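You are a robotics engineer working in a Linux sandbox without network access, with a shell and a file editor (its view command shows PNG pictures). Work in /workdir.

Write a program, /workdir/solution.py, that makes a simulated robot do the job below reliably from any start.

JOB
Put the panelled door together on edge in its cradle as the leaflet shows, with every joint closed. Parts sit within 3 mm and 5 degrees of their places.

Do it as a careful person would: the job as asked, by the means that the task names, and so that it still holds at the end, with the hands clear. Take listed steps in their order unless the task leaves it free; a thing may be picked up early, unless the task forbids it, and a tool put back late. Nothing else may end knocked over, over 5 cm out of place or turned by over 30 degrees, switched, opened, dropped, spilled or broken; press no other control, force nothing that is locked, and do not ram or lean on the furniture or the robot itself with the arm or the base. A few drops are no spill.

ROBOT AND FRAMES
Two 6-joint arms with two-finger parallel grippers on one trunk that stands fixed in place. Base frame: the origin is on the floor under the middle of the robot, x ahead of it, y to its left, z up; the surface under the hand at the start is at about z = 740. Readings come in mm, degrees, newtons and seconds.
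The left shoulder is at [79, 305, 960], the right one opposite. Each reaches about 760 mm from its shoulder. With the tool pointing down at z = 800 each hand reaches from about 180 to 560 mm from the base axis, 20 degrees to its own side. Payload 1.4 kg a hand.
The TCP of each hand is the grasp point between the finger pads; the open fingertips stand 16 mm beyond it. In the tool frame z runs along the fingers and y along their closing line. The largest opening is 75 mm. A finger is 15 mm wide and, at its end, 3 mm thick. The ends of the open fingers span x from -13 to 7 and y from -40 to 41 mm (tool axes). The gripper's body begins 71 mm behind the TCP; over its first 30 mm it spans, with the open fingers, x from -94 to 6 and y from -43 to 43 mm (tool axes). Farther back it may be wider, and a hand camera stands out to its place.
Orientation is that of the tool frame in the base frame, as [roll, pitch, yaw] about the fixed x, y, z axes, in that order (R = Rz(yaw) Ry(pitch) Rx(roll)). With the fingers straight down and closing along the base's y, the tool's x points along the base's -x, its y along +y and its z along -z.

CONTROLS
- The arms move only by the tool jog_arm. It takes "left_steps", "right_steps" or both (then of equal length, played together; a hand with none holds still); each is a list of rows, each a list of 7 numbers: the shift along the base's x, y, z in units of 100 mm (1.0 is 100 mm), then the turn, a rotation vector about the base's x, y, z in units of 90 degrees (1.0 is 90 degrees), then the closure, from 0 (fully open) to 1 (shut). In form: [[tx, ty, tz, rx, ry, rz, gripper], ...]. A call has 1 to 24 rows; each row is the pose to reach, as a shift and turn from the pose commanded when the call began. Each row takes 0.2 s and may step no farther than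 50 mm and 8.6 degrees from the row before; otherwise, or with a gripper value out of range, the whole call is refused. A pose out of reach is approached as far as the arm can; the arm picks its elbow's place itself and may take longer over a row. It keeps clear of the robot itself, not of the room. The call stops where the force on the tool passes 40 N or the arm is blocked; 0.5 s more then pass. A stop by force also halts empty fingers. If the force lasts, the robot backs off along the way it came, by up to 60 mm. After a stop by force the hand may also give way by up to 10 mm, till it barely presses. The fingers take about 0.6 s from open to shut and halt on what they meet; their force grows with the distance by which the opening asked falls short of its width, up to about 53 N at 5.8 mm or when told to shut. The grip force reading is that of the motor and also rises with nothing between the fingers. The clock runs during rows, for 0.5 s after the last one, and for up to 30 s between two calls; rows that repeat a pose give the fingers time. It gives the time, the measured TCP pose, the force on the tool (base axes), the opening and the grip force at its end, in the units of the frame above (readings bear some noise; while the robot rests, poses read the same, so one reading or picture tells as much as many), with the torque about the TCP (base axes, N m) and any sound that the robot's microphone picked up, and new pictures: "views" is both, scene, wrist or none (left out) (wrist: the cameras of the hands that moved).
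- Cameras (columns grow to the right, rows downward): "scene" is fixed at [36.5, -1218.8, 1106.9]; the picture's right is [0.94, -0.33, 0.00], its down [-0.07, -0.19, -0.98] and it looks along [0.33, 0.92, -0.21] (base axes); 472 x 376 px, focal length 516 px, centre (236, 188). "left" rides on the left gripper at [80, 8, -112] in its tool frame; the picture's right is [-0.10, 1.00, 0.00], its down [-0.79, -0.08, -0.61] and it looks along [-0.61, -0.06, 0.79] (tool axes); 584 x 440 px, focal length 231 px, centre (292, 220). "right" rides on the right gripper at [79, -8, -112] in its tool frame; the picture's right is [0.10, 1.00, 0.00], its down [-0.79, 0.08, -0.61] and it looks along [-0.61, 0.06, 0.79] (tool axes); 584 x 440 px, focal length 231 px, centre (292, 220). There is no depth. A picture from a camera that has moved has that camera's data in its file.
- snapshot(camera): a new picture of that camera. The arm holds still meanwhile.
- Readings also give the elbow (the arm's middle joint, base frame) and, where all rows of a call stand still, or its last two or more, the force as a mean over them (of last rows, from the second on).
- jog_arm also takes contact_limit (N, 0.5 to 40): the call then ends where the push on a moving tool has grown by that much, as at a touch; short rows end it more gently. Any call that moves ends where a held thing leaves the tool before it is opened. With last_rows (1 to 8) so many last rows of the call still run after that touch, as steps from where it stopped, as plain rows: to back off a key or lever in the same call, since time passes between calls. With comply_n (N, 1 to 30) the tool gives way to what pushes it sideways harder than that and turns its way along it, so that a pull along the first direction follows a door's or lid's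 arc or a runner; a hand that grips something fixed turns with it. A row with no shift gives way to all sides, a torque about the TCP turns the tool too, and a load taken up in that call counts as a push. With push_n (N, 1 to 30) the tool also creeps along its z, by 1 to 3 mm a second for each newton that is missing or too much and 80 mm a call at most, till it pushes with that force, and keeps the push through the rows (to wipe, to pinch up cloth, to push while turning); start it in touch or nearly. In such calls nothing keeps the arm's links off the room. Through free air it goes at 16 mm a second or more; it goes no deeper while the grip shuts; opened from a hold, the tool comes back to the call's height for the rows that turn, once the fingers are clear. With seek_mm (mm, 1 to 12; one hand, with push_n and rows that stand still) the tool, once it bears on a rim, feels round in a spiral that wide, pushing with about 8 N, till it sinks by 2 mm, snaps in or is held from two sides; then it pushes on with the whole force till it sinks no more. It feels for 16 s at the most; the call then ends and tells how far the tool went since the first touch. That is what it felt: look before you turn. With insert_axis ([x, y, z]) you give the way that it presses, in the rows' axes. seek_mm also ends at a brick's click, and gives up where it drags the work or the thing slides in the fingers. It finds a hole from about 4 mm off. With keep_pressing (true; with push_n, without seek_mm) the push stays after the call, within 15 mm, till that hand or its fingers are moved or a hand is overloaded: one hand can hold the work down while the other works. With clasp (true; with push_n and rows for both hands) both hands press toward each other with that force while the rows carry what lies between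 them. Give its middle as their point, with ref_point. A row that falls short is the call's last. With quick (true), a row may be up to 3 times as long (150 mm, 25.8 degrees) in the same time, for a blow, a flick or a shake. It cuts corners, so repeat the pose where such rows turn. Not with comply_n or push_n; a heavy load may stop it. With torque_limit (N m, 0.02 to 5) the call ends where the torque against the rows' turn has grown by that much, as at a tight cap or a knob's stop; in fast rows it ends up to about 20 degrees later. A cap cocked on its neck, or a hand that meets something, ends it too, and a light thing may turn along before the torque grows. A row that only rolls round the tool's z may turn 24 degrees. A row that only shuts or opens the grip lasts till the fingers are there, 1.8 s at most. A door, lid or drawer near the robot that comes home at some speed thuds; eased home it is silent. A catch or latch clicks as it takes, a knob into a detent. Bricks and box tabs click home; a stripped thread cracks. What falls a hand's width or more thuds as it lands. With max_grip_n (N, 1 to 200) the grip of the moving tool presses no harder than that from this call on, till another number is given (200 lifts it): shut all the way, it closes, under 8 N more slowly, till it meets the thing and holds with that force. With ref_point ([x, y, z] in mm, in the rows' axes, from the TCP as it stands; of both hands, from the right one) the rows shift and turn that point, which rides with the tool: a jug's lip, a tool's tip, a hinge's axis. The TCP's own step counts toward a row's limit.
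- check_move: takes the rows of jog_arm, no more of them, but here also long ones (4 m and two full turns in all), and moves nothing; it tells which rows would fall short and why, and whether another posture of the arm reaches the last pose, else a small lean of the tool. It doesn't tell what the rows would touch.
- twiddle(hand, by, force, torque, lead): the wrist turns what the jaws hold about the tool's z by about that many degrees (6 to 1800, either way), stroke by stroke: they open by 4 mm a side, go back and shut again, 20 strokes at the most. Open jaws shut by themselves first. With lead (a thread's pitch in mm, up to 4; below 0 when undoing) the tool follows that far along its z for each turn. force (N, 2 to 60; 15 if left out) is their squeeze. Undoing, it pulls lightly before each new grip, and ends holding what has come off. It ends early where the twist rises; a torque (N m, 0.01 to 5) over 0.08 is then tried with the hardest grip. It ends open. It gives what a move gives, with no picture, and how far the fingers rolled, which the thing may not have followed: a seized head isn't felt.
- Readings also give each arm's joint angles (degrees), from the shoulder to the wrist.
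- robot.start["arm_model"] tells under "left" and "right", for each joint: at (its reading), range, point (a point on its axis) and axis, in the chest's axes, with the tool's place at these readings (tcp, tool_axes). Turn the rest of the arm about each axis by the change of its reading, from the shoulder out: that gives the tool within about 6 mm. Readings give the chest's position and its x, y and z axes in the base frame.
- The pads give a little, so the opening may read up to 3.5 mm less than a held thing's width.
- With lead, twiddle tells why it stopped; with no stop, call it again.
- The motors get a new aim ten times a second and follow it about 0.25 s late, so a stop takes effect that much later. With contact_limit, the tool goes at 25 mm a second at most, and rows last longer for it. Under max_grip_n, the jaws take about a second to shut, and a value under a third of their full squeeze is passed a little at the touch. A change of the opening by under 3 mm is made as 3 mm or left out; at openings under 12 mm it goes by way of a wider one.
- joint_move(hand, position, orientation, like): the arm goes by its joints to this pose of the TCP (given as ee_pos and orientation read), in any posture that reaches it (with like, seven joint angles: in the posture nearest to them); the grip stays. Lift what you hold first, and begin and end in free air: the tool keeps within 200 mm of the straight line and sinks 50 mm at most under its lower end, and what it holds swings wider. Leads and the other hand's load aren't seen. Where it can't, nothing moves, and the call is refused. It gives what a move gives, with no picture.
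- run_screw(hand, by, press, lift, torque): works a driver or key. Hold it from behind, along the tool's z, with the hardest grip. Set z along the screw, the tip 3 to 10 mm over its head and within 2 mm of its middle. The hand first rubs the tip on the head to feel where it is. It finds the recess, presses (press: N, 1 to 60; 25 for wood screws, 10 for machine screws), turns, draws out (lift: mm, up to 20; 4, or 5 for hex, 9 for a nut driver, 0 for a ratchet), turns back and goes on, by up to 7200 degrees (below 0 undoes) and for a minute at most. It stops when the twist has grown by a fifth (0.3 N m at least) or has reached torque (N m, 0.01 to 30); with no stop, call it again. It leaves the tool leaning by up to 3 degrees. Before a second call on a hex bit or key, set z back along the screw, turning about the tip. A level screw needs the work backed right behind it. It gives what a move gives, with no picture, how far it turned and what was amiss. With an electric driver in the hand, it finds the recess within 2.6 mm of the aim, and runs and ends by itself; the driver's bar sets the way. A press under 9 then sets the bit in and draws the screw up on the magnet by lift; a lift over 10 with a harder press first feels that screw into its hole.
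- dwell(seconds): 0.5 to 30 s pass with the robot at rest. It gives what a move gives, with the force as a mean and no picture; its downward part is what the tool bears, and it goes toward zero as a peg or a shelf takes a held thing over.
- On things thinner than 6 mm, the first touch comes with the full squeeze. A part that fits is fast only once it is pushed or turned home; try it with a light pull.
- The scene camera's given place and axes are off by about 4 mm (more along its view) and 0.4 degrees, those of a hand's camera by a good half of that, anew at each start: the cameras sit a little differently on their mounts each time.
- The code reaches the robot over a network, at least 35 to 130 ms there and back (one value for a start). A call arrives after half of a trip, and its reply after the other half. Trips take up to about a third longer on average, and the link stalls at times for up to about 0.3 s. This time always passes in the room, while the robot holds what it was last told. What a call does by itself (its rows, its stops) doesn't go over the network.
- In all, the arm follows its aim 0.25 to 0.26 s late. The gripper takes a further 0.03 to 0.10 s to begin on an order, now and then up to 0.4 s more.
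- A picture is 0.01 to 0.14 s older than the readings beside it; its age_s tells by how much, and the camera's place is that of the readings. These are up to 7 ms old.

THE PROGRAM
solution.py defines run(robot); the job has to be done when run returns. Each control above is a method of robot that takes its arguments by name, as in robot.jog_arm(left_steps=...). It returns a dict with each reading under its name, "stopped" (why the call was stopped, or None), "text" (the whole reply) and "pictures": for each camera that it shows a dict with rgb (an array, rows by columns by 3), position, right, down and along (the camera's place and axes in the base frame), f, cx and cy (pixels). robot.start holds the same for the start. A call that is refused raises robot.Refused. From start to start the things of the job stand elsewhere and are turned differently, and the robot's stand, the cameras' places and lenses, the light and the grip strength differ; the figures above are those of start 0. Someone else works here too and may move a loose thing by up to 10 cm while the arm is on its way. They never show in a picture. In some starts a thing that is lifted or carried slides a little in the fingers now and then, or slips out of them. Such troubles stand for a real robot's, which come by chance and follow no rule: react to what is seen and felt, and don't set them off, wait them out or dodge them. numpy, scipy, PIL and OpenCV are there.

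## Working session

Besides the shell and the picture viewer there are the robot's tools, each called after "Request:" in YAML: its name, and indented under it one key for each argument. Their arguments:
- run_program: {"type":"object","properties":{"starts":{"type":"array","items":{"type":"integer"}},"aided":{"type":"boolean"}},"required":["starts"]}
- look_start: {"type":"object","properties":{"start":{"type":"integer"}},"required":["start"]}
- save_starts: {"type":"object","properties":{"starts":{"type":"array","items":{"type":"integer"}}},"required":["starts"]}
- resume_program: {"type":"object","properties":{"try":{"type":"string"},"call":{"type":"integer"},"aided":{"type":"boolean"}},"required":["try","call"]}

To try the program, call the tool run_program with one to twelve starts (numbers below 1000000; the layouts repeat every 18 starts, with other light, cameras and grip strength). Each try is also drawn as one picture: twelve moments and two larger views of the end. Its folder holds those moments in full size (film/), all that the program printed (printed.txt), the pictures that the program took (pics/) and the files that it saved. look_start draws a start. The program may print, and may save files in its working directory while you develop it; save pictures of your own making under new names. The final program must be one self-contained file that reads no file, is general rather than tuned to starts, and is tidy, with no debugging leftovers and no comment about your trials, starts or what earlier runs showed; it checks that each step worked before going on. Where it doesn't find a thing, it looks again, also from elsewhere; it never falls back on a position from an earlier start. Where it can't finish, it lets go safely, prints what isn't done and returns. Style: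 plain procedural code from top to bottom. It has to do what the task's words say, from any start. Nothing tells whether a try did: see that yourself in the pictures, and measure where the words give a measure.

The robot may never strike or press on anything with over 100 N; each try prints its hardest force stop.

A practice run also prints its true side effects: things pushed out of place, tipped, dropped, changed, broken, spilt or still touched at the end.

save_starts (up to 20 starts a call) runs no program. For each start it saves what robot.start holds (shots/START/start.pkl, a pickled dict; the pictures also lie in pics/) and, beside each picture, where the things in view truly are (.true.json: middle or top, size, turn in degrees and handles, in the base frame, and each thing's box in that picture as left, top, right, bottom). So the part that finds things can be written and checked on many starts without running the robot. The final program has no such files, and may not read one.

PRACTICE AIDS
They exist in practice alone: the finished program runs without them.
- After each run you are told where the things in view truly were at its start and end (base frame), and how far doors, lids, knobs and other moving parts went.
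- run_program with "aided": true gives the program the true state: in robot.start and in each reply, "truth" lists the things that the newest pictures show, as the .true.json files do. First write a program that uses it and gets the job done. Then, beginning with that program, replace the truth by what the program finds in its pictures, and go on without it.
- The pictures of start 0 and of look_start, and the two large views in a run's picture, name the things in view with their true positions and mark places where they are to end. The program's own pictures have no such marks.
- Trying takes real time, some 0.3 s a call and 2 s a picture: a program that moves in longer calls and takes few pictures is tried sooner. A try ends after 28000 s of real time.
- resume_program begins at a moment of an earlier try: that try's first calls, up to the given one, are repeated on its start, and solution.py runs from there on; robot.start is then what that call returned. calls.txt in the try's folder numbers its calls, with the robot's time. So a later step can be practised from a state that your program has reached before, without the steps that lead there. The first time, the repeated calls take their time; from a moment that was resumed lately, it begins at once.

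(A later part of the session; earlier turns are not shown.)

```bash
cd /workdir && cat src/e_find.py
```

```text
# ---------------------------------------------------------------- finding things, and following them

CELL = 3.0
GRID = np.stack(np.meshgrid(np.arange(120, 840, CELL), np.arange(-600, 760, CELL), [TABLE]), -1)[:, :, 0]
POOR_FIT = {"cradle": 0.4, "bottom stile": 0.36, "top stile": 0.36, "rail": 0.28, "muntin": 0.28, "panel": 0.22,
            "holder": 0.3, "leaflet": 0.15}
SHAPES = {  # stuff, height, width, length, yaws, least score, least quality, the things that have this footprint
    "cradle": ("wood", 12, 80, 340, range(-24, 25, 4), 0.45, 0.56, ("cradle",)),
    "stile": ("wood", 35, 20, 280, range(0, 180, 3), 0.55, 0.58, STILES),
    "holder": ("wood", 24, 96, 130, range(-90, 90, 6), 0.6, 0.42, ("holder",)),
    "stick": ("wood", 19, 34, 172, range(0, 180, 5), 0.55, 0.33, STICKS),
    "leaflet": ("paper", 40, 40, 420, range(-28, 29, 4), 0.45, 0.4, ("leaflet",)),
}
SURVEY = ((245, 430, 12, 5), (310, 330, 0, 30), (340, 130, -10, 42), (260, 150, -10, 6))


def blank_view(S, hand):
    arm = S.arms[hand]
    return {**arm.lens, "hand": hand, "mask": gripper_mask(hand, arm.width, arm.lens["shape"])}


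def take_view(S, hand):
    """A new picture, with the arm's posture at that moment."""
    picture = S.robot.snapshot(camera=hand)["pictures"][hand]
    note_posture(S, hand, ik(hand, camera_pose(picture) @ inv(S.arms[hand].mount)))
    rgb = np.asarray(picture["rgb"], np.float32)
    return {**blank_view(S, hand), "rgb": rgb, "light": (rgb / 255) ** GAMMA}


def stuff_maps(S, view):
    """How much each pixel looks like wood and like paper, judged against the green table top."""
    rgb = cv2.GaussianBlur(view["rgb"], (0, 0), 0.6)
    redness = (rgb[..., 0] - rgb[..., 1]) / (rgb.sum(-1) + 30)
    X = apply(inv(camera_state(S, view)[0]), GRID[40:-40:3, 35:-40:3])
    values, seen = sample(view, np.dstack([redness, rgb]), X)
    values = values[seen] if seen.sum() > 30 else np.dstack([redness, rgb]).reshape(-1, 4)
    red, _, _, blue = np.median(values[values[:, 0] <= np.percentile(values[:, 0], 55)], 0)
    wood = np.clip((redness - red) / max(-red, 0.03) / 0.35 - 1.6, 0, 1)
    paper = np.clip(rgb[..., 2] / blue / 0.25 - 5, 0, 1) * np.clip((rgb[..., 2] / (rgb[..., 0] + 1) - 0.66) / 0.08, 0, 1)
    paper = cv2.morphologyEx(paper * wood, cv2.MORPH_CLOSE, np.ones((9, 9), np.uint8))
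    return {"wood": wood.astype(np.float32), "paper": paper.astype(np.float32)}


def footprints(S, view, stuff, height):
    """For each cell of the table, whether that stuff shows over it both low and high; a half where it is hidden."""
    if stuff not in view:
        view.update(stuff_maps(S, view))
    C = camera_state(S, view)[0]
    X = apply(inv(C), GRID + np.multiply.outer((1, height), EZ)[:, None, None])
    values, seen = sample(view, view[stuff], X)
    seen &= (GRID[..., 0] - STAND[1]) * (C[2, 3] - STAND[5]) > (STAND[1] - C[0, 3]) * (STAND[5] - TABLE)
    cells = np.where(seen & (np.abs(X[..., :2]).max(-1) < 1.5 * X[..., 2]), values, np.float32(0.5)).min(0)
    for name in [name for name, thing in S.things.items() if not thing.hand and name not in S.missing | {"leaflet"}]:
        model = MODELS[KINDS[name]]
        corners = np.stack(np.meshgrid(*zip(model["low"][0] - 3, model["high"][0] + 3)), -1).reshape(-1, 3)
        outline = (apply(where(S, name), corners) - GRID[0, 0])[:, :2] / CELL
        cv2.fillConvexPoly(cells, cv2.convexHull(np.round(outline).astype(np.int32)), 0)
    return cells


def rectangles(cells, width, length, yaws, shaded):
    """Poses on the table, best first, where a rectangle (width along x) is filled and its margins are free.

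    With shaded, one long side may be filled too, since the thing hides the table there."""
    w, h = round(width / CELL), round(length / CELL)
    middle, found = np.array(cells.shape[1::-1]) / 2, []
    for yaw in yaws:
        R = rot(yaw * EZ)[:2, :2]
        size = (np.abs(R.T) @ middle * 2).astype(int) + (w, h)
        sums = cv2.integral(cv2.warpAffine(cells, np.c_[R, middle - R @ size / 2], tuple(size.tolist()), borderValue=0.5,
                                           flags=cv2.INTER_LINEAR | cv2.WARP_INVERSE_MAP), sdepth=cv2.CV_32F)

        def mean(x0, x1, y0, y1):
            a, b, c, d = (sums[y + 5:y - h - 6, x + 5:x - w - 6] for y in (y0, y1) for x in (x0, x1))
            return (a + d - b - c) / ((x1 - x0) * (y1 - y0))

        sides, ends = (mean(-5, -1, 0, h), mean(w + 1, w + 5, 0, h)), (mean(0, w, -5, -1), mean(0, w, h + 1, h + 5))
        score = mean(0, w, 0, h) - (np.minimum(*sides) * 0.7 if shaded else sum(sides) * 0.45) - 0.35 * sum(ends)
        peaks = np.argwhere((score > 0.42) & (score == cv2.dilate(score, np.ones((9, 9), np.uint8))))[:20]
        found += [(score[i, j], yaw, GRID[0, 0, :2] + CELL * (middle + R @ ((j + 4.5 + w / 2, i + 4.5 + h / 2) - size / 2)))
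                  for i, j in peaks]
    kept = []
    for score, yaw, place in sorted(found, key=lambda f: -f[0]):
        if all(np.any(np.abs(apply(inv(T), (*place, TABLE))[:2]) > (width / 2 + 10, length / 2)) for _, T in kept):
            kept.append((score, pose(rot(yaw * EZ), (*place, TABLE))))
    return kept[:4]


def groove_shade(S, view, name, face):
    """How much darker the middle line of a part's narrow face is than its flanks; NaN if the view doesn't tell."""
    model, C = MODELS[KINDS[name]], camera_state(S, view)[0]
    half, T = model["high"][0], inv(C) @ where(S, name)
    along = np.cross(EX, face)
    X = apply(T, face * half + np.linspace(-0.9, 0.9, 30)[:, None] * along * half + np.array([0, -6.6, 6.6])[:, None, None] * EX)
    values, seen = sample(view, view["light"], X)
    uv = project(view, X)
    step = uv[0, -1] - uv[0, 0]
    apart = np.abs((uv[1] - uv[2]) @ (step[1], -step[0])) / np.linalg.norm(step)
    clear = cast(scene_from(S, view, C), X[0] / X[0, :, 2:])[0] > X[0, :, 2] - 1
    use = seen.all(0) & clear & (apart > 3.2)
    if use.sum() < 8:
        return np.nan
    shade = np.log(values[:, use].sum(-1) + 0.01)
    return np.median(np.minimum(shade[1], shade[2]) - shade[0])


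def guess(S, view, places):
    """Fits things that a view shows near these poses. Gives the quality of the fit, and the state with them in it."""
    trial = fork(S)
    trial.things = {name: thing for name, thing in S.things.items() if name not in S.missing}
    (first, T), *others = places.items()
    C, rows = camera_state(S, view)
    centre, ray = pose(None, T[:3, 3]), T[:3, 3] - C[:3, 3]
    rows = adjoint(inv(centre)) @ rows
    rows[:3] -= np.outer(ray / ray[2], rows[2])
    rows[3:5] = 0
    define(trial, first, T, (5, 5, 0.15, 0.1, 0.1, 3), adjoint(centre) @ rows)
    for name, T in others:
        define(trial, name, T, (0.7, 0.7, 0.2, 0.4, 0.4, 0.4), thing_state(trial, first)[1])
    trial.x, trial.P, seen = fit(trial, view, list(places), 20)
    count = sum(n for n, _ in seen.values())
    return sum(n * quality for n, quality in seen.values()) / (count + 6), trial


def layouts(S, shape, name, T):
    """Poses of the things that make a footprint at T, turned as little as may be from how they were."""
    rest = {"stile": pose(None, 18 * EZ), "leaflet": pose(rot(30 * EY), -20 * EX),
            "stick": pose(rot(90 * EX) @ rot(90 * EZ), 10 * EZ)}.get(shape, pose())
    if name in S.things and (T @ rest)[:3, 1] @ where(S, name)[:3, 1] < 0:
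        T = T @ pose(rot(180 * EZ))
    standing = {panel: T @ slot for panel, slot in SLOTS.items() if panel in S.in_holder}
    return {name: T @ rest, **(standing if shape == "holder" else {})}


def discover(S, view):
    """Searches a picture for the things that are missing."""
    for shape, (stuff, height, width, length, yaws, least_score, least_quality, names) in SHAPES.items():
        if not S.missing & set(names):
            continue
        for score, T in rectangles(footprints(S, view, stuff, height), width, length, yaws, shape in ("holder", "leaflet")):
            wanted = {KINDS[name]: name for name in names[::-1] if name in S.missing and score > least_score}
            found = [(*guess(S, view, layouts(S, shape, name, T)), name) for name in wanted.values()]
            if shape == "stile":
                found = [(quality, trial, name) for quality, trial, name in found
                         if (groove_shade(trial, view, name, EZ) - 0.25) * (1 if name == "bottom stile" else -1) > 0]
            quality, trial, _ = max(found, key=lambda f: f[0], default=(0, None, None))
            if quality > least_quality:
                S.things, S.x, S.P = {**S.things, **trial.things}, trial.x, trial.P
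                S.missing = S.missing - set(trial.things)
                S.left_end = max(S.left_end, *(corners(S, name)[:, 1].max() + 80 for name in S.things if name != "leaflet"), 0)


def refit(S, view, name, moves, sigma):
    """Tries a thing at other places, moved in its own axes, and keeps one that fits the picture clearly better."""
    least = max(view["seen"].get(name, (0, 0))[1], POOR_FIT[KINDS[name]] + 0.06) + 0.06
    found = []
    for M in moves:
        trial = fork(S)
        trial.things[name] = SimpleNamespace(T=S.things[name].T @ M, hand=S.things[name].hand)
        loosen(trial, name, sigma, where(trial, name))
        trial.x, trial.P, seen = fit(trial, view, [name], 20)
        count, quality = seen.get(name, (0, 0))
        found.append((count * (quality - least), (count, quality), trial))
    gain, seen, trial = max(found, key=lambda f: f[0])
    if gain > 2:
        S.things, S.x, S.P, view["seen"][name] = trial.things, trial.x, trial.P, seen
        view["lost"].pop(name, None)


def check_grip(S, view, name):
    """Finds a held part anew if it has slid in the fingers. A view of a panel's edge doesn't tell that."""
    G, eye = grip_of(S, name), (inv(where(S, name)) @ camera_state(S, view)[0])[:3, 3]
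    if name in PANELS and abs(eye[0]) < 0.4 * np.linalg.norm(eye):
        return
    closing, along = np.abs(G[:3, 1]).round(), EY if name in STILES else EZ
    shifts = [s * along for s in (-24, -12, 0, 12, 24)] + [s * np.cross(closing, along) for s in (-10, 10)]
    turns = [turned(pose(), angle * closing, G[:3, 3]) for angle in (-25, -16, -8, 8, 16, 25)]
    refit(S, view, name, [*pose(None, np.array(shifts)), *turns], np.r_[4 - 3.8 * closing, 0.3 + 3 * closing])


def stand_panels(S):
    """Takes the panels to stand in their slots, where they may lean a little."""
    for panel in sorted(S.in_holder - S.missing):
        T, rows = thing_state(S, "holder")
        define(S, panel, T @ SLOTS[panel], (0.3, 0.5, 0.2, 0.1, 0.9, 0.2), rows, frame=T @ shifted(SLOTS[panel], -70 * EZ))


def look(S, hand):
    """Takes a picture, fits the known things to it and searches it for the missing ones.

    The view tells how well each thing was seen, and which were not where they should be."""
    view = take_view(S, hand)
    for name, thing in S.things.items():
        if thing.hand:
            loosen(S, name, (0.4, 0.05, 0.4, 0.15, 0.5, 0.15), hand_pose(S, thing.hand))
        elif name != "cradle" and name not in S.done:
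            loosen(S, name, (0.15, 0.15, 0.03, 0.02, 0.02, 0.05))
    stand_panels(S)
    view["seen"], view["lost"] = {}, {}
    for _ in range(3):
        names = [name for name in S.things if name not in {*S.missing, *view["lost"], "leaflet"}]
        x, P, seen = fit(S, view, names) if names else (S.x, S.P, {})
        lost = {name: count for name, (count, quality) in seen.items() if count > 14 and quality < POOR_FIT[KINDS[name]]}
        view["lost"].update(lost)
        if not lost:
            S.x, S.P, view["seen"] = x, P, seen
            break
    for name in {arm.holds for arm in S.arms.values()} - {None}:
        if name in view["lost"] or view["seen"].get(name, (0, 1))[1] < POOR_FIT[KINDS[name]] + 0.25:
            check_grip(S, view, name)
    for name in STILES + STICKS + ("holder",):
        if view["lost"].get(name, 0) > 30 and name not in S.done and not S.things[name].hand:
            S.missing = S.missing | {name} | (S.in_holder if name == "holder" else set())
    discover(S, view)
    stand_panels(S)
    return view


def park(S, hand):
    """Takes a hand aside. After a stop its commanded pose is only roughly known, and is set anew there."""
    arm, q = S.arms[hand], solve(S, hand, tool((235, SIDE[hand] * 490, 1020), SIDE[hand] * 48, 15))
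    if np.abs(q - arm.q).max() > 5:
        travel(S, hand, q)
    if arm.adrift:
        T = fk(hand, arm.aim)
        angles = Rot.from_matrix(T[:3, :3]).as_euler("xyz", degrees=True)
        take_readings(S, S.robot.joint_move(hand=hand, position=T[:3, 3].tolist(), orientation=angles.tolist()))
        arm.adrift = False


def park_both(S):
    try:
        park(S, "left")
    except NoWay:
        pass
    for hand in ("right", "left"):
        park(S, hand)


def survey(S):
    """Looks over the table with both hands till all things are found."""
    park_both(S)
    for shift in (0, 70, -30):
        for hand in HANDS:
            for x, y, yaw, tilt in SURVEY:
                T = tool((x + shift / 2, SIDE[hand] * (y + shift), 1015), SIDE[hand] * (yaw + shift / 4), tilt + abs(shift) / 8)
                travel(S, hand, solve(S, hand, T))
                look(S, hand)
            park(S, hand)
        if not S.missing:
            break
    S.missing -= {"leaflet"}
    if S.missing:
        raise Trouble("I can't find the " + " and the ".join(sorted(S.missing)))


def viewpoints(S, hand, points, near, far, faces=None, avoid=()):
    """Postures from which the hand's camera sees these points, best first, with their costs."""
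    arm, rng, n = S.arms[hand], np.random.default_rng(S.looks), 12000
    S.looks += 1
    R = Rot.from_euler("ZYZ", rng.uniform((-130, 75, -100), (130, 180, 100), (n, 3)), degrees=True).as_matrix()
    ray = np.c_[rng.uniform((-0.7, -0.75), (0.7, -0.2), (n, 2)), np.ones(n)]
    distance, centre = rng.uniform(near, far, n), points.mean(0)
    T = pose(R, centre - (R @ apply(arm.mount, ray * (distance / np.linalg.norm(ray, axis=1))[:, None])[..., None])[..., 0])
    Q = solve(S, hand, T)
    good = (leeway(Q) > 7) & (T[:, 2, 3] > TABLE + 50)
    if not good.any():
        return []
    Q, C, distance = Q[good], T[good] @ arm.mount, distance[good]
    view = blank_view(S, hand)
    X = apply(inv(C), points)
    seen = sample(view, np.zeros(view["mask"].shape, np.float32), X)[1] & (np.abs(X[..., :2]).max(-1) < X[..., 2])
    toward = (C[:, :3, 3] - centre) / distance[:, None]
    cost = distance / 70 + np.linalg.norm((Q - arm.q) * JOINT_WEIGHT, axis=1) / 70
    if faces is not None:
        cost += 8 * (1 - (toward @ faces.T).max(1))
    boxes, balls, found = obstacles(S, hand, extra=avoid), carried_balls(S, hand), []
    order = np.argsort(cost + 8 * (1 - seen.mean(1)))
    order = order[clearance(S, hand, Q[order], balls[balls[:, 3] > 20], boxes) > 24][:300]
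    rooms = ((k, clearance(S, hand, Q[k], balls, boxes)[0]) for k in order)
    for k, room in islice(((k, room) for k, room in rooms if room > 24), 50):
        clear = cast(scene_from(S, view, C[k]), X[k] / X[k, :, 2:])[0] > X[k, :, 2] - 4
        found.append((cost[k] + 8 * (1 - np.mean(seen[k] & clear)) + max(45 - room, 0) / 25, hand, Q[k]))
    return sorted(found, key=lambda f: f[0])


def go_look(S, hands, points, near, far, faces=None, avoid=()):
    """Looks at the points with the hand that sees them best."""
    options = sorted((option for hand in hands for option in viewpoints(S, hand, points, near, far, faces, avoid)),
                     key=lambda option: option[0])
    for _, hand, q in options[:4]:
        try:
            travel(S, hand, q)
        except NoWay:
            continue
        return look(S, hand)
    raise NoWay("there is no place to look from")


def corners(S, name):
    model = MODELS[KINDS[name]]
    return apply(where(S, name), np.stack(np.meshgrid(*zip(model["low"][0], model["high"][0])), -1).reshape(-1, 3))


def find_missing(S):
    """Looks for things that have been moved, first around their last places."""
    for near in (200, 280, 340):
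        for name in sorted(S.missing - set(PANELS)):
            if name in S.missing:
                around = np.array([(x, y, 0) for x in (-70, 70) for y in (-70, 70)])
                points = (corners(S, name)[:, None] + around).reshape(-1, 3)
                go_look(S, HANDS, np.maximum(points, (0, -np.inf, TABLE)), near, near + 120, EZ[None])
    if S.missing:
        survey(S)


def inspect(S, name):
    """Looks at a lying stick from the side to find its groove. Tells how much more it looks like a muntin than a rail."""
    for _ in range(5):
        find_missing(S)
        side = where(S, name)[:3, 1]
        view = go_look(S, HANDS, corners(S, name), 150, 260, 0.7 * np.array([EZ + side, EZ - side]))
        if name in view["lost"]:
            continue
        T, rows = thing_state(S, name)
        if (camera_state(S, view)[0][:3, 3] - T[:3, 3]) @ T[:3, 1] > 0:
            T = T @ FLIPS[1]
        bare = SimpleNamespace(**{**vars(S), "missing": set(STICKS)})
        (as_muntin, _), (as_rail, trial) = (guess(bare, view, {kind: T}) for kind in ("muntin", RAILS[0]))
        shade = groove_shade(trial, view, RAILS[0], -EY)
        if max(as_muntin, as_rail) > 0.4 and np.isfinite(shade):
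            define(S, name, T @ FLIPS[int(shade < 0.2)], (1, 1, 0, 0, 0, 0.3), rows)
            return as_muntin - as_rail + min(shade, 0.2)
    raise Trouble(f"I can't make out the {name}")


def swap(S, a, b):
    """Exchanges the names of two things."""
    order = np.arange(STATES)
    order[THING_AT[a]], order[THING_AT[b]] = THING_AT[b], THING_AT[a]
    S.x, S.P, S.things[a], S.things[b] = S.x[order], S.P[np.ix_(order, order)], S.things[b], S.things[a]


def sort_sticks(S):
    """Tells the muntin from the rails."""
    likeliest = max(STICKS, key=lambda name: inspect(S, name))
    find_missing(S)
    swap(S, likeliest, "muntin")
    S.sorted = True
```

```bash
cd /workdir && cat src/f_grasp.py
```

```text
# ---------------------------------------------------------------- choosing grasps

FLIPS = [pose(rot(180 * axis)) for axis in (0 * EZ, EZ, EY, EX)]
SAME_LOOK = {"bottom stile": FLIPS[:2], "top stile": FLIPS[:2], "rail": FLIPS[::2], "muntin": FLIPS, "panel": FLIPS}
DEPTH = {"bottom stile": 22, "top stile": 18, "rail": 18, "muntin": 18, "panel": 144}
LEAN = {"bottom stile": 16}
HANDOVER_COST = 3.0
SEATS = {"bottom stile": pose(None, (0, 0, 30)), "first rail": pose(None, (0, 122, 117)),
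         "second rail": FLIPS[1] @ pose(None, (0, 122, 117)), "muntin": pose(None, (0, 0, 117)),
         "first panel": pose(None, (0, 60, 117)), "second panel": pose(None, (0, -60, 117)),
         "top stile": pose(None, (0, 0, 204))}


def seat(S, name):
    return where(S, "cradle") @ SEATS[name]


def foot_of(name):
    """The middle of a part's lower end."""
    return MODELS[KINDS[name]]["low"].min(0) * EZ


def backed(T, distance):
    return T @ pose(None, (0, 0, -distance))


def withdrawn(kind, T):
    """Where a hand goes that has let go of a part in the door."""
    return backed(T, 28) if kind in ("rail", "muntin") else shifted(backed(T, 15), 30 * EZ)


@cache
def grasp_list(kind):
    """Tool poses in a part's frame, and how little each is liked."""
    if kind == "panel":
        found = [(tool((0, y, z), yaw, tilt), abs(y) / 40 + abs(52 - z) / 30 + abs(tilt - 20) / 80)
                 for yaw in (90, -90) for tilt in range(-90, 101, 5) for y in range(-40, 41, 10) for z in (66, 52, 36, 15)]
    elif kind in ("rail", "muntin"):
        found = [(pose(rot(yaw * EZ)) @ tool((7 - np.dot((11, 16), rot(tilt * EZ)[:2, 0]), 0, z), 0, tilt),
                  abs(z + 15) / 30 + abs(tilt - 68) / 20)
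                 for yaw in (0, 180) for tilt in range(45, 101, 5) for z in range(-45, 58, 14)]
    else:
        found = [(tool((0, y, z), yaw, tilt), abs(y) / 25 + abs(tilt) / 25 + z / 20)
                 for yaw in (90, -90) for tilt in range(-30, 81, 5) for y in range(-108, 109, 18) for z in (3, 10)]
    G, dislike = np.array([G for G, _ in found]), np.array([cost for _, cost in found])
    fits = gap(hand_balls(GRIP_WIDTH[kind] + 12), G, as_boxes([(MODELS[kind], pose())])) > 3
    return G[fits], dislike[fits]


def awkward(S, hand, T):
    """A cost for each run of tool poses that grows near the joints' limits; infinite beyond them."""
    room = leeway(solve(S, hand, T)).min(-1)
    return np.where(room > 2, np.maximum(18 - room, 0) ** 2 / 50, np.inf)


def clumsy(S, hand, T):
    """A cost for each tool pose that grows as the arm nears a singular posture, where it follows badly."""
    J = jacobian(hand, solve(S, hand, T), T[:, :3, 3]) * np.repeat((0.0573, 0.1), 3)[:, None]
    return (np.maximum(0.032 - np.linalg.svd(J, compute_uv=False)[:, -1], 0) / 0.01) ** 2


def crowded(T, boxes):
    """An infinite cost for each tool pose where the gripper's bulk has no room."""
    balls = hand_balls(0)
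    return np.where(gap(balls[balls[:, 3] > 5], T, boxes) > 2, 0, np.inf) if len(T) else 0


def pick_poses(T):
    return np.stack([T, backed(T, 22), backed(T, 45), shifted(T, 30 * EZ)], -3)


def all_grasps(kind):
    """The grasps under each flip of the part, and how little each is liked."""
    G, dislike = grasp_list(kind)
    return np.concatenate([flip @ G for flip in SAME_LOOK[kind]]), np.tile(dislike, len(SAME_LOOK[kind]))


def takings(S, name, hand, poses, opening):
    """The cost of each tool pose for picking a part up, and a test of whether the hand has room for it."""
    poses, boxes = pick_poses(poses), obstacles(S)

    @cache
    def has_room(k):
        return np.all(clearance(S, hand, solve(S, hand, poses[k, :3]), hand_balls(opening), boxes) > (0.5, 3, 6))

    cost = awkward(S, hand, poses)
    cost[np.isfinite(cost)] += crowded(poses[np.isfinite(cost), 0], boxes)
    return cost, has_room


def puttings(S, name, hand, G):
    """The cost of each grasp at the part's seat, and how far over the seat each has to let go (None: no room at all)."""
    kind, goal = KINDS[name], seat(S, name)
    boxes, balls = obstacles(S, skip=name), hand_balls(GRIP_WIDTH[kind] + 10)
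    ups = np.linspace(0, DEPTH[kind], 13 if kind == "panel" else 3)
    highest = ups[5] if kind == "panel" else 0

    @cache
    def height(k):
        T = shifted(goal @ G[k], ups[:, None] * EZ)
        Q = solve(S, hand, np.array([*T, *withdrawn(kind, T)]))
        going, leaving = ((leeway(Q) > 2) & (clearance(S, hand, np.nan_to_num(Q), balls, boxes) > 5)).reshape(2, -1)
        return next((up for n, up in enumerate(ups) if up <= highest and going[n:].all() and leaving[n]), None)

    entry = turned(shifted(goal, (DEPTH[kind] + 10) * EZ), -LEAN.get(kind, 0) * EY, apply(goal, foot_of(name)) + DEPTH[kind] * EZ)
    poses = np.stack([shifted(goal, highest * EZ) @ G, shifted(goal, (DEPTH[kind] + 6) * EZ) @ G, shifted(entry, 18 * EZ) @ G], 1)
    cost = awkward(S, hand, poses)
    some = np.isfinite(cost)
    cost[some] += clumsy(S, hand, poses[some, 1]) + crowded(poses[some, 0], boxes)
    for failed in [put for other, putter, put in S.failures if (other, putter) == (name, hand)]:
        cost += 2 * np.exp(-np.linalg.norm(turn_of(G @ inv(failed)), axis=-1) / 15)
    return cost, height


def cheapest(cost, test, count):
    """Indices of the lowest costs that pass the test."""
    order = (np.unravel_index(k, cost.shape) for k in np.argsort(cost, None)[:min(500, np.isfinite(cost).sum())])
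    return list(islice((index for index in order if test(*index)), count))


def stage(cost, hand, grasp, flip=pose(), height=0.0, place=None, then=None):
    """A hand's hold on a part. Either the part is passed on at a place, or it is flipped and let go at a height."""
    return SimpleNamespace(cost=cost, hand=hand, grasp=grasp, flip=flip, height=height, place=place, then=then)


@cache
def meeting_places():
    points = np.random.default_rng(0).uniform((230, -120, 950), (470, 120, 1270), (5000, 3))
    return pose(Rot.random(len(points), random_state=0).as_matrix(), points)


def passes(S, name, gives, gets, count):
    """The best ways to pass a part on, from one of the first holds to one of the second."""
    if not gives or not gets:
        return []
    giver, getter, places, opening = gives[0].hand, gets[0].hand, meeting_places(), GRIP_WIDTH[KINDS[name]] + 18
    gives = gives[::len(gives) // 60 + 1]

    def strained(hold):
        room = np.minimum(*(leeway(ik(hold.hand, places @ backed(hold.grasp, distance))) for distance in (0, 60)))
        return hold.cost + np.where(room > 9, np.maximum(32 - room, 0) ** 2 / 250, np.inf)

    giving = np.array([strained(give) + (places[:, 2, 3] - 950) / 300 for give in gives])
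    getting = np.array([strained(get) for get in gets])
    balls, boxes = hand_balls(opening), obstacles(S, skip=name)
    apart = np.array([gap(balls, np.array([get.grasp for get in gets]), as_boxes([(gripper_body(opening), give.grasp)]))
                      for give in gives])
    place = np.array([(costs + getting).argmin(1) for costs in giving])
    cost = np.take_along_axis(giving, place, 1) + getting[np.arange(len(gets)), place]
    cost += HANDOVER_COST + np.where(apart > 6, np.maximum(22 - apart, 0) / 8, np.inf)

    def has_space(i, j):
        Q, R = (solve(S, hold.hand, np.array([backed(places[place[i, j]] @ hold.grasp, d) for d in (0, 30, 60)]))
                for hold in (gives[i], gets[j]))
        return (min(leeway(Q).min(), leeway(R).min()) > 5
                and clearance(S, giver, Q, np.vstack([balls, part_balls(name, inv(gives[i].grasp))]), boxes).min() > 30
                and clearance(S, getter, R, balls, boxes).min() > 30
                and clearance(S, getter, R, balls, as_boxes(arm_bodies(S, giver, Q[0])[1:])).min() > 30
                and clearance(S, giver, Q, balls, as_boxes(arm_bodies(S, getter, R[0])[1:])).min() > 30)

    cost[cost > cost.min(1, keepdims=True) + (np.inf if count == 1 else 1e-6)] = np.inf
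    return [stage(cost[i, j], giver, gives[i].grasp, place=places[place[i, j]], then=gets[j])
            for i, j in cheapest(cost, has_space, count)]


def plan_part(S, name):
    """The first hold of the best way to bring a part to its seat, in one hand or passed on once or twice."""
    kind, holder = KINDS[name], S.things[name].hand
    flips = SAME_LOOK[kind]
    G, dislike = grasp_list(kind)
    first, first_dislike = (grip_of(S, name)[None], np.zeros(1)) if holder else all_grasps(kind)
    plans, takes, puts = [], {}, {}
    for hand in HANDS:
        put_cost, height = puttings(S, name, hand, G)
        puts[hand] = sorted((stage(put_cost[k] + dislike[k] + height(k) / 25, hand, flip @ G[k], flip, height(k))
                             for k, in cheapest(put_cost + dislike, lambda k: height(k) is not None, 60) for flip in flips),
                            key=lambda put: put.cost)[:100]
        if holder:
            takes[hand] = [stage(0.0, hand, first[0])] * (hand == holder)
            put_cost, height = puttings(S, name, hand, inv(np.array(flips)) @ first[0])
            plans += [stage(put_cost[k] + height(k) / 25, hand, first[0], flips[k], height(k))
                      for k, in cheapest(put_cost, lambda k: hand == holder and height(k) is not None, 4)]
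            continue
        take_cost, has_room = takings(S, name, hand, where(S, name) @ first, GRIP_WIDTH[kind] + 18)
        takes[hand] = [stage(take_cost[k] + first_dislike[k] / 4, hand, first[k]) for k, in cheapest(take_cost, has_room, 120)]
        cost = (take_cost + first_dislike).reshape(len(flips), -1) + put_cost
        plans += [stage(cost[f, k] + height(k) / 25, hand, flips[f] @ G[k], flips[f], height(k))
                  for f, k in cheapest(cost, lambda f, k: height(k) is not None and has_room(f * len(G) + k), 12)]
    if min((plan.cost for plan in plans), default=np.inf) > HANDOVER_COST + 1:
        plans += [plan for hand in HANDS for plan in passes(S, name, takes[hand], puts[OTHER[hand]], 1)]
    if not plans:
        for hand in HANDS:
            middle = [stage(cost / 4, OTHER[hand], grasp) for grasp, cost in zip(*all_grasps(kind))]
            middle = [middle[k] for k in np.random.default_rng(0).permutation(len(middle))[:240]]
            onward = [plan for k in range(0, 240, 48) for plan in passes(S, name, middle[k:k + 48], puts[hand] if takes[hand] else [], 12)]
            plans += passes(S, name, takes[hand], onward, 1)
    return min(plans, key=lambda plan: plan.cost, default=None)
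```

```bash
cd /workdir && cat src/g_work.py
```

```text
# ---------------------------------------------------------------- taking parts

def reach_for(S, name, hand, G, opening):
    """Brings open fingers to the pose G on a part. Tells whether the part was still in its place."""
    planned = where(S, name)
    set_fingers(S, hand, opening)
    travel(S, hand, solve(S, hand, backed(planned @ G, 45)))
    for distance in (22, 0):
        view = look(S, hand)
        if name in STICKS + STILES and not S.things[name].hand and name not in S.missing:
            along = EY if name in STILES else EZ
            refit(S, view, name, pose(None, np.outer((-18, -9, 9, 18), along)), np.r_[0.1 + 3 * along, 0.1, 0.1, 0.1])
        if name in S.in_holder and name in view["lost"]:
            S.missing = S.missing | S.in_holder | {"holder"}
        if name in S.missing or np.linalg.norm((where(S, name) - planned)[:3, 3]) > 14:
            return False
        settle(S, hand, backed(where(S, name) @ G, distance), 1.5)
    return True


def close_on(S, name, hand, G):
    """Shuts a hand on a part. Tells whether the part now lies between its pads."""
    width = GRIP_WIDTH[KINDS[name]]
    if not reach_for(S, name, hand, G, width + 18):
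        return False
    set_fingers(S, hand, 0)
    if not width - (7.5 if name in PANELS else 5.5) < S.arms[hand].width < width + 2.5:
        set_fingers(S, hand, width + 18)
        glide(S, hand, backed(hand_pose(S, hand), 45))
        return False
    T = hand_pose(S, hand)
    off = inv(T) @ where(S, name) @ G
    off = twist(np.r_[off[:3, 3], turn_of(off)] * (1, 0, 1, 0, 1, 0))
    define(S, name, T @ off @ inv(G), (2.5, 0.4, 2.5, 1, 1.5, 0.7), hand_state(S, hand)[1], hand, T)
    S.arms[hand].holds, S.in_holder = name, S.in_holder - {name}
    return True


def turn_round(S, name):
    """Turns a part that can't be taken as it lies, by pinching it askew. A panel turns its holder along."""
    things = S.in_holder | {"holder"} if name in S.in_holder else {name}
    so_far, opening = S.holder_turn * (name in PANELS), GRIP_WIDTH[KINDS[name]] + 30
    before, options = where(S, min(things, key=len)), []
    G, dislike = all_grasps(KINDS[name])
    for angle in np.array([-24, -16, -8, 8, 16, 24]) - so_far:
        trial, cost = fork(S), abs(angle + so_far) / 8
        for thing in things:
            define(trial, thing, turned(where(S, thing), angle * EZ, where(S, name)[:3, 3]), 0.1)
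        if name not in PANELS and gap(part_balls(name, where(trial, name)), pose(None, 5 * EZ), obstacles(S, skip=name)) < 3:
            continue
        for part in sorted(things - {"holder"}):
            plan = plan_part(trial, part)
            cost += plan.cost if plan else np.inf if part == name else 30
            define(trial, part, seat(S, part), 0.1)
        poses = where(S, name) @ G
        poses[:, :3, :3] = rot(angle * EZ) @ poses[:, :3, :3]
        for hand in HANDS if np.isfinite(cost) and 4 < abs(angle) < 30 else ():
            take_cost, has_room = takings(S, name, hand, poses, opening)
            take_cost += np.linalg.norm((poses - where(S, name))[:, :2, 3], axis=1) / 20
            options += [(cost + take_cost[k], hand, poses[k], angle) for k, in cheapest(take_cost + dislike, has_room, 1)]
    if not options:
        raise Trouble(f"no hand can bring the {name} to its place")
    _, hand, T, angle = min(options, key=lambda option: option[0])
    park(S, OTHER[hand])
    if reach_for(S, name, hand, inv(where(S, name)) @ T, opening):
        for less in (8, 14, 20, 26, 32, 38, 75, 12):
            set_fingers(S, hand, opening - less)
        for thing in things:
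            define(S, thing, turned(where(S, thing), angle * EZ, T[:3, 3]), (5, 5, 0.2, 0.2, 0.2, 4))
        S.missing, S.holder_turn = S.missing | things, S.holder_turn + angle * (name in PANELS)
        glide(S, hand, backed(hand_pose(S, hand), 45))
        find_missing(S)
        if name in PANELS:
            S.holder_turn += turn_of(where(S, "holder") @ inv(before))[2] - angle


def free_panel(S, name, hand):
    """Draws a panel out of its slot, or leaves it there again if the holder comes along. Tells whether it is out."""
    low, holder = hand_pose(S, hand), where(S, "holder")
    leant = turned(low, -1.5 * np.sign(SLOTS[name][0, 3]) * holder[:3, 1], apply(where(S, name), foot_of(name)))
    move(S, hand, postures(S, hand, [shifted(leant, up * EZ) for up in (0, 0, 8, 16, 26, 36)]))
    settle(S, hand, shifted(leant, 34 * EZ), 4)
    loosen(S, "holder", (2, 2, 0, 0, 0, 1.5))
    with suppress(NoWay):
        view = go_look(S, [OTHER[hand]], corners(S, "holder"), 180, 480)
        refit(S, view, "holder", pose(None, np.outer((12, 22, 32), EZ)), (3, 3, 3, 2, 3, 2))
    park(S, OTHER[hand])
    if where(S, "holder")[2, 3] < TABLE + 8:
        return True
    define(S, "holder", holder, (5, 5, 0.2, 0.2, 0.2, 4))
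    slide(S, name, low @ inv(grip_of(S, name)), -3 * EZ, 8)
    slotted = hand_pose(S, hand)[2, 3] < low[2, 3] + 8
    if slotted:
        let_go(S, name)
        S.in_holder = S.in_holder | {name}
    else:
        settle(S, hand, shifted(low, 45 * EZ), 4)
    S.missing = S.missing | S.in_holder | {"holder"}
    return not slotted


def fetch(S, name):
    """Picks a part up, unless a hand has it already. Gives the plan for it."""
    for _ in range(6):
        if not S.things[name].hand:
            find_missing(S)
        if name in S.tumbled:
            inspect(S, name)
            S.tumbled = S.tumbled - {name}
        plan, in_holder = plan_part(S, name), name in S.in_holder
        if S.things[name].hand:
            if plan is None:
                raise Trouble(f"no hand can bring the {name} to its place")
            return plan
        if plan is None:
            turn_round(S, name)
            continue
        park(S, OTHER[plan.hand])
        if in_holder:
            loosen(S, "holder", (1.5, 1.5, 0, 0, 0, 0.7))
        if not close_on(S, name, plan.hand, plan.grasp):
            continue
        if not in_holder:
            glide(S, plan.hand, shifted(hand_pose(S, plan.hand), 34 * EZ))
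        if not in_holder or free_panel(S, name, plan.hand):
            look(S, plan.hand)
            return plan
    raise Trouble(f"I can't get hold of the {name}")


def hand_over(S, name, plan):
    giver, taker = plan.hand, plan.then.hand
    travel(S, giver, solve(S, giver, plan.place @ grip_of(S, name)))
    if name in PANELS:
        loosen(S, name, (2, 0.1, 2, 0.3, 2, 0.3), hand_pose(S, giver))
        with suppress(NoWay):
            go_look(S, [taker], corners(S, name), 190, 330, np.outer(BOTH, where(S, name)[:3, 0]))
    if not close_on(S, name, taker, plan.then.grasp):
        raise Trouble(f"the {taker} hand didn't get the {name}")
    S.arms[giver].holds = None
    set_fingers(S, giver, GRIP_WIDTH[KINDS[name]] + 18)
    glide(S, giver, backed(hand_pose(S, giver), 55))
    look(S, giver)
    park(S, giver)


# ---------------------------------------------------------------- mating parts

def offset(S, name, point):
    """How far a point of a part is from its place, in the door's axes."""
    return where(S, "cradle")[:3, :3].T @ (apply(where(S, name), point) - apply(seat(S, name), point))


def raised(S, name, up, aside=(0, 0)):
    return shifted(seat(S, name), where(S, "cradle")[:3, :3] @ (*aside, up))


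def leaning(goal, pivot, shift, lean):
    """A part's pose, turned about its pivot and shifted from its goal, both in the goal's axes."""
    return goal @ pose(rot(lean), np.add(pivot, shift)) @ pose(None, -np.asarray(pivot, float))


def place(S, name, T, within=1.0, point=(0, 0, 0)):
    """Brings a held part through free air to a pose."""
    grip = grip_of(S, name)
    settle(S, S.things[name].hand, T @ grip, within, apply(inv(grip), point))


def press(S, name, poses, force, point):
    """Leads a held part through poses while it pushes with a force at one of its points."""
    hand, grip = S.things[name].hand, grip_of(S, name)
    Q = postures(S, hand, [T @ grip for T in poses])
    torque = np.degrees(np.asarray(force, float) @ jacobian(hand, S.arms[hand].q, apply(where(S, name), point))[:3]) / 1000
    aims = lead(S, hand, Q)
    for share in (1, 0.8, 0.6, 0.4, 0):
        if send(S, hand, aims + share * torque / STIFFNESS) != UNREACHED:
            return
    raise NoWay(f"the {hand} hand {UNREACHED}")


def slide(S, name, T, force=(0, 0, 0), steps=4, point=(0, 0, 0)):
    press(S, name, [between(where(S, name), T, min(k / steps, 1)) for k in range(1, steps + 3)], force, point)


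def bring(S, name, plan):
    """Carries a part to over its seat, and sets the other hand to watch. Gives the hands whose cameras see it."""
    hand, kind = plan.hand, KINDS[name]
    grip, half = grip_of(S, name), MODELS[kind]["high"][0, 1]
    above = leaning(seat(S, name), foot_of(name), (0, 0, DEPTH[kind] + 26), (0, -LEAN.get(kind, 0), 0))
    travel(S, hand, solve(S, hand, above @ grip))
    loosen(S, name, (2, 0.1, 2, 0.3, 2, 0.3), hand_pose(S, hand))
    look(S, hand)
    points = apply(raised(S, name, DEPTH[kind]), foot_of(name) + np.array(
        [(x, y, z) for x in (-11, 11) for y in (-half, 0, half) for z in (-8, 2, 25)]))
    across = np.cross(EZ, points.mean(0) - camera_state(S, {"hand": hand})[0][:3, 3])
    faces = 0.9 * np.outer(BOTH, across / np.linalg.norm(across)) + 0.44 * EZ
    lowest = raised(S, name, plan.height) @ grip
    later = [body for T in (lowest, withdrawn(kind, lowest)) for body in arm_bodies(S, hand, solve(S, hand, T))]
    try:
        go_look(S, [OTHER[hand]], points, 130 + half / 3, 330, faces, later)
    except NoWay:
        return [hand]
    return [hand, OTHER[hand]]


def sway(S, amount):
    """Takes the parts that are in the door to be at their seats, but leaning by about so many degrees."""
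    carrier, pitch = "cradle", 0.05
    for name in [name for name in SEATS if name in S.done]:
        T = seat(S, name)
        define(S, name, T, (0.3, 0.4, 0.25, pitch, 0.15 + amount, 0.1), thing_state(S, carrier)[1], frame=T @ pose(None, foot_of(name)))
        carrier, pitch = name if name in STILES else carrier, 0.1 + amount / 2


def watch(S, eyes, amount=0.6):
    sway(S, amount)
    for hand in eyes:
        look(S, hand)


def cradle_stile(S, name, eyes):
    """Leads the stile into the cradle, which has no chamfer: one edge first, against an end and a side, then upright."""
    corner = np.array([-10, 140, -18])

    def at(roll, pitch, x, y, z):
        return leaning(seat(S, name), corner, (x - 0.5, 0.5 - y, z), (-pitch, -roll, 0))

    for up in (29, 25):
        place(S, name, at(16, 3, 4.5, 8, up), 1.5, corner)
        watch(S, eyes)
    down = (0, 0, 0.5, 0.5, -1), (0, 0, -6), 6
    for T, force, steps in (((16, 3, 4, 8, 15), (0, 0, -1), 3), ((16, 3, 3, 3, 15.5), (0, 7, -0.5), 4),
                            ((16, -0.5, 2, -2, 15.5), (0, 5, -2), 4), ((16, 0, -2, -1, 15.5), (-2, 3, -2), 3),
                            ((0, 0, -1, -1, 11), (-2, 2, -2), 8), down):
        slide(S, name, at(*T), force, steps, corner * EZ)
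    watch(S, eyes)
    if np.diff(ends(S, name)[:, 2])[0] > 10:
        for T, force, steps in (((0, 3, 0.5, -1, 7), (0, 7, -1), 4), ((0, 2, 0.5, -1, 5), (0, 4, -5), 3), down):
            slide(S, name, at(*T), force, steps, corner * EZ)
        watch(S, eyes)
    return ends(S, name)[:, 2].max() < DEPTH[name] - 5


def wiggle(S, name, T, push, sway=2.5):
    """Pushes a part down toward a pose while the push circles, so that it slips off edges."""
    angles = np.arange(12) * np.pi / 3
    forces = np.c_[sway * np.cos(angles), sway * np.sin(angles), np.full(12, -push)]
    press(S, name, [T] * 14, [*forces, -push * EZ, -push * EZ], foot_of(name))


def ends(S, name):
    """How far the two ends of a part's lower edge are from their places."""
    half = min(MODELS[KINDS[name]]["high"][0, 1], 122) * (name not in STICKS)
    return np.array([offset(S, name, foot_of(name) + s * half * EY) for s in BOTH])


def poke(S, name, bias, swing):
    """Lifts a part and sets it down on its mates. Each joint takes a run-up, so that it lags alike each time."""
    hand, grip, depth = S.things[name].hand, grip_of(S, name), DEPTH[KINDS[name]]
    top = depth + (28 if name in PANELS else 11)
    rise = np.linspace(0, top - ends(S, name)[:, 2].min(), 4)[1:]
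    heights = [top, top, *np.arange(top, depth + 4, -4), *(depth + np.array([3, 1, -1, -3, -5, -6, -6, -6]))]
    poses = [shifted(where(S, name), up * EZ) for up in rise]
    poses += [leaning(seat(S, name), foot_of(name), bias[:3] + up * EZ, bias[3:]) for up in heights]
    Q = postures(S, hand, [T @ grip for T in poses])
    Q[3:5] += swing
    send(S, hand, lead(S, hand, Q))


def rock(S, name, push, sideways):
    """Leads a part round on the frame, which sways along and slips under it at the ends of its play."""
    foot, middle, angles = foot_of(name), raised(S, name, DEPTH[KINDS[name]] - 3), np.arange(1, 19) * np.pi / 9
    swings = np.r_[np.c_[np.sin(angles), np.cos(angles)], np.zeros((3, 2))]
    poses = [leaning(middle, foot, (10 * x, 3 * y, 0), (0, 2 * x, 0)) for x, y in swings]
    press(S, name, poses, np.c_[sideways * swings, np.full(len(swings), -push)], foot)


def drift(S, name):
    """How far the tips of the sticks under a part have swayed."""
    under = [stick for stick in STICKS if name not in STICKS and abs(SEATS[stick][1, 3] - SEATS[name][1, 3]) < 130]
    return sum(offset(S, stick, 75 * EZ) * (1, 1, 0) / len(under) for stick in under)


def entered(S, name):
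    off = ends(S, name) - drift(S, name)
    return off[:, 2].max() < DEPTH[KINDS[name]] - 3.5 and np.abs(off[:, :2]).max() < (5 if name in STICKS else 7)


def enter(S, name, eyes):
    """Sets a part onto its mates, and corrects the aim by where it lands. Tells whether it has gone in."""
    hand, depth, foot = S.things[name].hand, DEPTH[KINDS[name]], foot_of(name)
    swing = np.where(jacobian(hand, S.arms[hand].q, apply(where(S, name), foot))[2] > -0.01, 0.7, -0.7)
    bias, lags = np.zeros(6), []
    for k in range(7):
        poke(S, name, bias, swing)
        watch(S, eyes, 0.2)
        landing = inv(seat(S, name)) @ where(S, name)
        lags.append(np.r_[(apply(landing, foot) - foot - drift(S, name))[:2], 0, turn_of(landing)] - bias)
        bias = -np.clip(np.mean(lags[-3:] if k > 2 else lags[-2:] if k > 1 else lags[-1:], 0), -8, 8)
        off = ends(S, name) - drift(S, name)
        near = np.abs(off[:, :2]).max() < (2 if name in STICKS else 3) or off[:, 2].min() < depth - 1.5
        for sideways in ((2.5,) if name in STICKS else (1.5, 2.5, 3.5, 4.5)) * int(near):
            if entered(S, name) or ends(S, name)[:, 2].max() < depth - 6:
                break
            if name in STICKS:
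                wiggle(S, name, raised(S, name, depth - 4), 7, sideways)
            else:
                rock(S, name, 3.5 if name in PANELS else 5, sideways)
            watch(S, eyes)
        if entered(S, name):
            return True
    return False


def let_go(S, name):
    """Eases the push on a part, opens the fingers and draws the hand away."""
    hand, kind = S.things[name].hand, KINDS[name]
    arm = S.arms[hand]
    send(S, hand, [arm.q + arm.sag] * 2)
    T, rows = thing_state(S, name)
    define(S, name, T, 0.3, rows)
    arm.holds = None
    set_fingers(S, hand, GRIP_WIDTH[kind] + 14)
    send(S, hand, lead(S, hand, postures(S, hand, line(hand_pose(S, hand), withdrawn(kind, hand_pose(S, hand)), 6))))


def lower(S, name, plan, eyes):
    """Leads a part that has entered down to where the hand lets it go. Tells whether it has got there."""
    if name in PANELS:
        for up in np.linspace(DEPTH["panel"], plan.height, 5)[1:]:
            slide(S, name, raised(S, name, up), (0, 0, -0.5), 6)
            watch(S, eyes)
        return np.all(np.abs(ends(S, name)) < (5.5, 5.5, plan.height + 8))
    slide(S, name, raised(S, name, -1), (0, 0, -4), 4)
    for push in (12, 18, 24):
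        wiggle(S, name, raised(S, name, -1), push)
        slide(S, name, raised(S, name, 0), (0, 0, -2), 1)
        watch(S, eyes)
        if np.all(np.abs(ends(S, name)) < (3, 3, 1.5)):
            return True
    return False


def draw_out(S, name, eyes):
    """Lifts a part straight out of its seat."""
    for pull in (0, 3, 6):
        off, top = ends(S, name), DEPTH[KINDS[name]] + 10
        if off[:, 2].min() < top - 7:
            slide(S, name, raised(S, name, top, off.mean(0)[:2]), pull * EZ, int((top - off[:, 2].min()) / 8) + 2)
            watch(S, eyes[:pull])


def put_in(S, name, plan):
    T, rows = thing_state(S, name)
    define(S, name, T @ plan.flip, 0, rows, plan.hand)
    S.failures.append((name, plan.hand, grip_of(S, name)))
    eyes = bring(S, name, plan)
    mate = cradle_stile if name == "bottom stile" else enter
    for _ in range(3):
        if mate(S, name, eyes) and lower(S, name, plan, eyes):
            break
        draw_out(S, name, eyes)
    else:
        raise Trouble(f"the {name} doesn't go in")
    S.failures.pop()
    let_go(S, name)
    S.done.append(name)
    sway(S, 0)


def face_colours(S, view, name):
    """The colours that a view shows of the nearer face of a part in the door."""
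    C, (depth, half, _) = camera_state(S, view)[0], MODELS[KINDS[name]]["high"][0]
    T = inv(C) @ seat(S, name)
    face = np.meshgrid(depth * np.sign(inv(T)[0, 3]), np.linspace(-0.7, 0.7, 7) * half, np.arange(-63, 64, 7))
    X = apply(T, np.stack(face, -1).reshape(-1, 3))
    colours, seen = sample(view, view["rgb"], X)
    return colours[seen & (cast(scene_from(S, view, C), X / X[:, 2:])[0] > X[:, 2] - 6)] + 1


def fills_bay(S, view, name):
    """Whether a panel's bay shows dark walnut beside the muntin's light wood."""
    walnut, ash = face_colours(S, view, name), face_colours(S, view, "muntin")
    if min(len(walnut), len(ash)) < 20:
        return False
    red, green, _ = (walnut / np.median(ash, 0)).T
    return np.mean((green < 0.75) & (red > 1.08 * green)) > 0.8


def check_door(S):
    """Looks at the door, and takes the parts that aren't in their seats off the list of what is done."""
    doubts = set(S.done)
    for _ in range(4):
        sway(S, 0.1)
        newest = S.done[-1]
        loosen(S, newest, 1.5 * np.eye(6)[2])
        view = go_look(S, HANDS, np.vstack([corners(S, name) for name in S.done]), 190, 340, np.array([(-0.8, 0, 0.6), (0.8, 0, 0.6)]))
        for name in [name for name in S.done if name not in PANELS and (name == newest or name in view["lost"])]:
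            refit(S, view, name, pose(None, np.arange(0, 25, 6)[:, None] * EZ), (1, 1, 2, 1.5, 1.5, 0.5))
        doubts = {name for name in doubts if not (fills_bay(S, view, name) if name in PANELS else
                                                  name in view["seen"] and ends(S, name)[:, 2].max() < 2)}
        if not doubts:
            return
    for name in doubts:
        S.done.remove(name)
        if name in view["lost"] or name in PANELS:
            lose(S, name)


# ---------------------------------------------------------------- the job

def back_off(S):
    """After some trouble: eases both arms, frees them from the work and takes the empty hands aside."""
    for hand, arm in sorted(S.arms.items(), key=lambda item: item[1].holds is not None):
        with suppress(Trouble):
            send(S, hand, [arm.q + arm.sag] * 2)
        with suppress(Trouble):
            if arm.holds is None:
                set_fingers(S, hand, min(max(arm.width + 14, 45), 75))
            elif np.linalg.norm(offset(S, arm.holds, foot_of(arm.holds))[:2]) < 30:
                draw_out(S, arm.holds, [hand])
        with suppress(Trouble):
            move(S, hand, np.array(way_out(S, hand, arm.q)))
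        with suppress(Trouble):
            look(S, hand)
            if arm.holds is None:
                park(S, hand)


def lay_down(S, hand):
    """Lays what a hand holds on a free spot of the table."""
    name, rng = S.arms[hand].holds, np.random.default_rng(0)
    balls, boxes = carried_balls(S, hand), obstacles(S, hand)
    R = Rot.from_euler("ZYZ", rng.uniform((-180, 90, -180), (180, 180, 180), (3000, 3)), degrees=True).as_matrix()
    T = pose(R, rng.uniform((250, -550, 0), (650, 550, 0), (len(R), 3)))
    T[:, 2, 3] = TABLE + 3 - (apply(T, balls[:, :3])[..., 2] - balls[:, 3]).min(1)
    T = T[np.argsort((T @ inv(grip_of(S, name)))[:, 2, 3])]
    for low in T[leeway(solve(S, hand, T)) > 8]:
        Q = solve(S, hand, shifted(low, np.array([[0], [30], [60]]) * EZ))
        if leeway(Q).min() > 5 and np.all(clearance(S, hand, Q, balls, boxes) > (1, 25, 35)):
            travel(S, hand, Q[-1])
            glide(S, hand, low)
            let_go(S, name)
            return


def run(robot):
    S = new_state(robot)
    setbacks = 0
    while setbacks < 8 and len(S.done) < len(SEATS):
        count = len(S.done)
        try:
            if not S.sorted:
                survey(S)
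                sort_sticks(S)
            name = next(name for name in (*(arm.holds for arm in S.arms.values()), *SEATS) if name and name not in S.done)
            plan = fetch(S, name)
            while plan.then:
                hand_over(S, name, plan)
                plan = plan.then
            put_in(S, name, plan)
            check_door(S)
            park_both(S)
        except (Trouble, robot.Refused) as trouble:
            print(f"Trying again: {trouble}.")
            back_off(S)
        setbacks += max(count + 1 - len(S.done), 0)
    for hand, arm in S.arms.items():
        with suppress(Trouble):
            if arm.holds:
                lay_down(S, hand)
            park(S, hand)
    left = [name for name in SEATS if name not in S.done]
    print("Not in place: " + ", ".join(left) + "." if left else "The door is together.")
```

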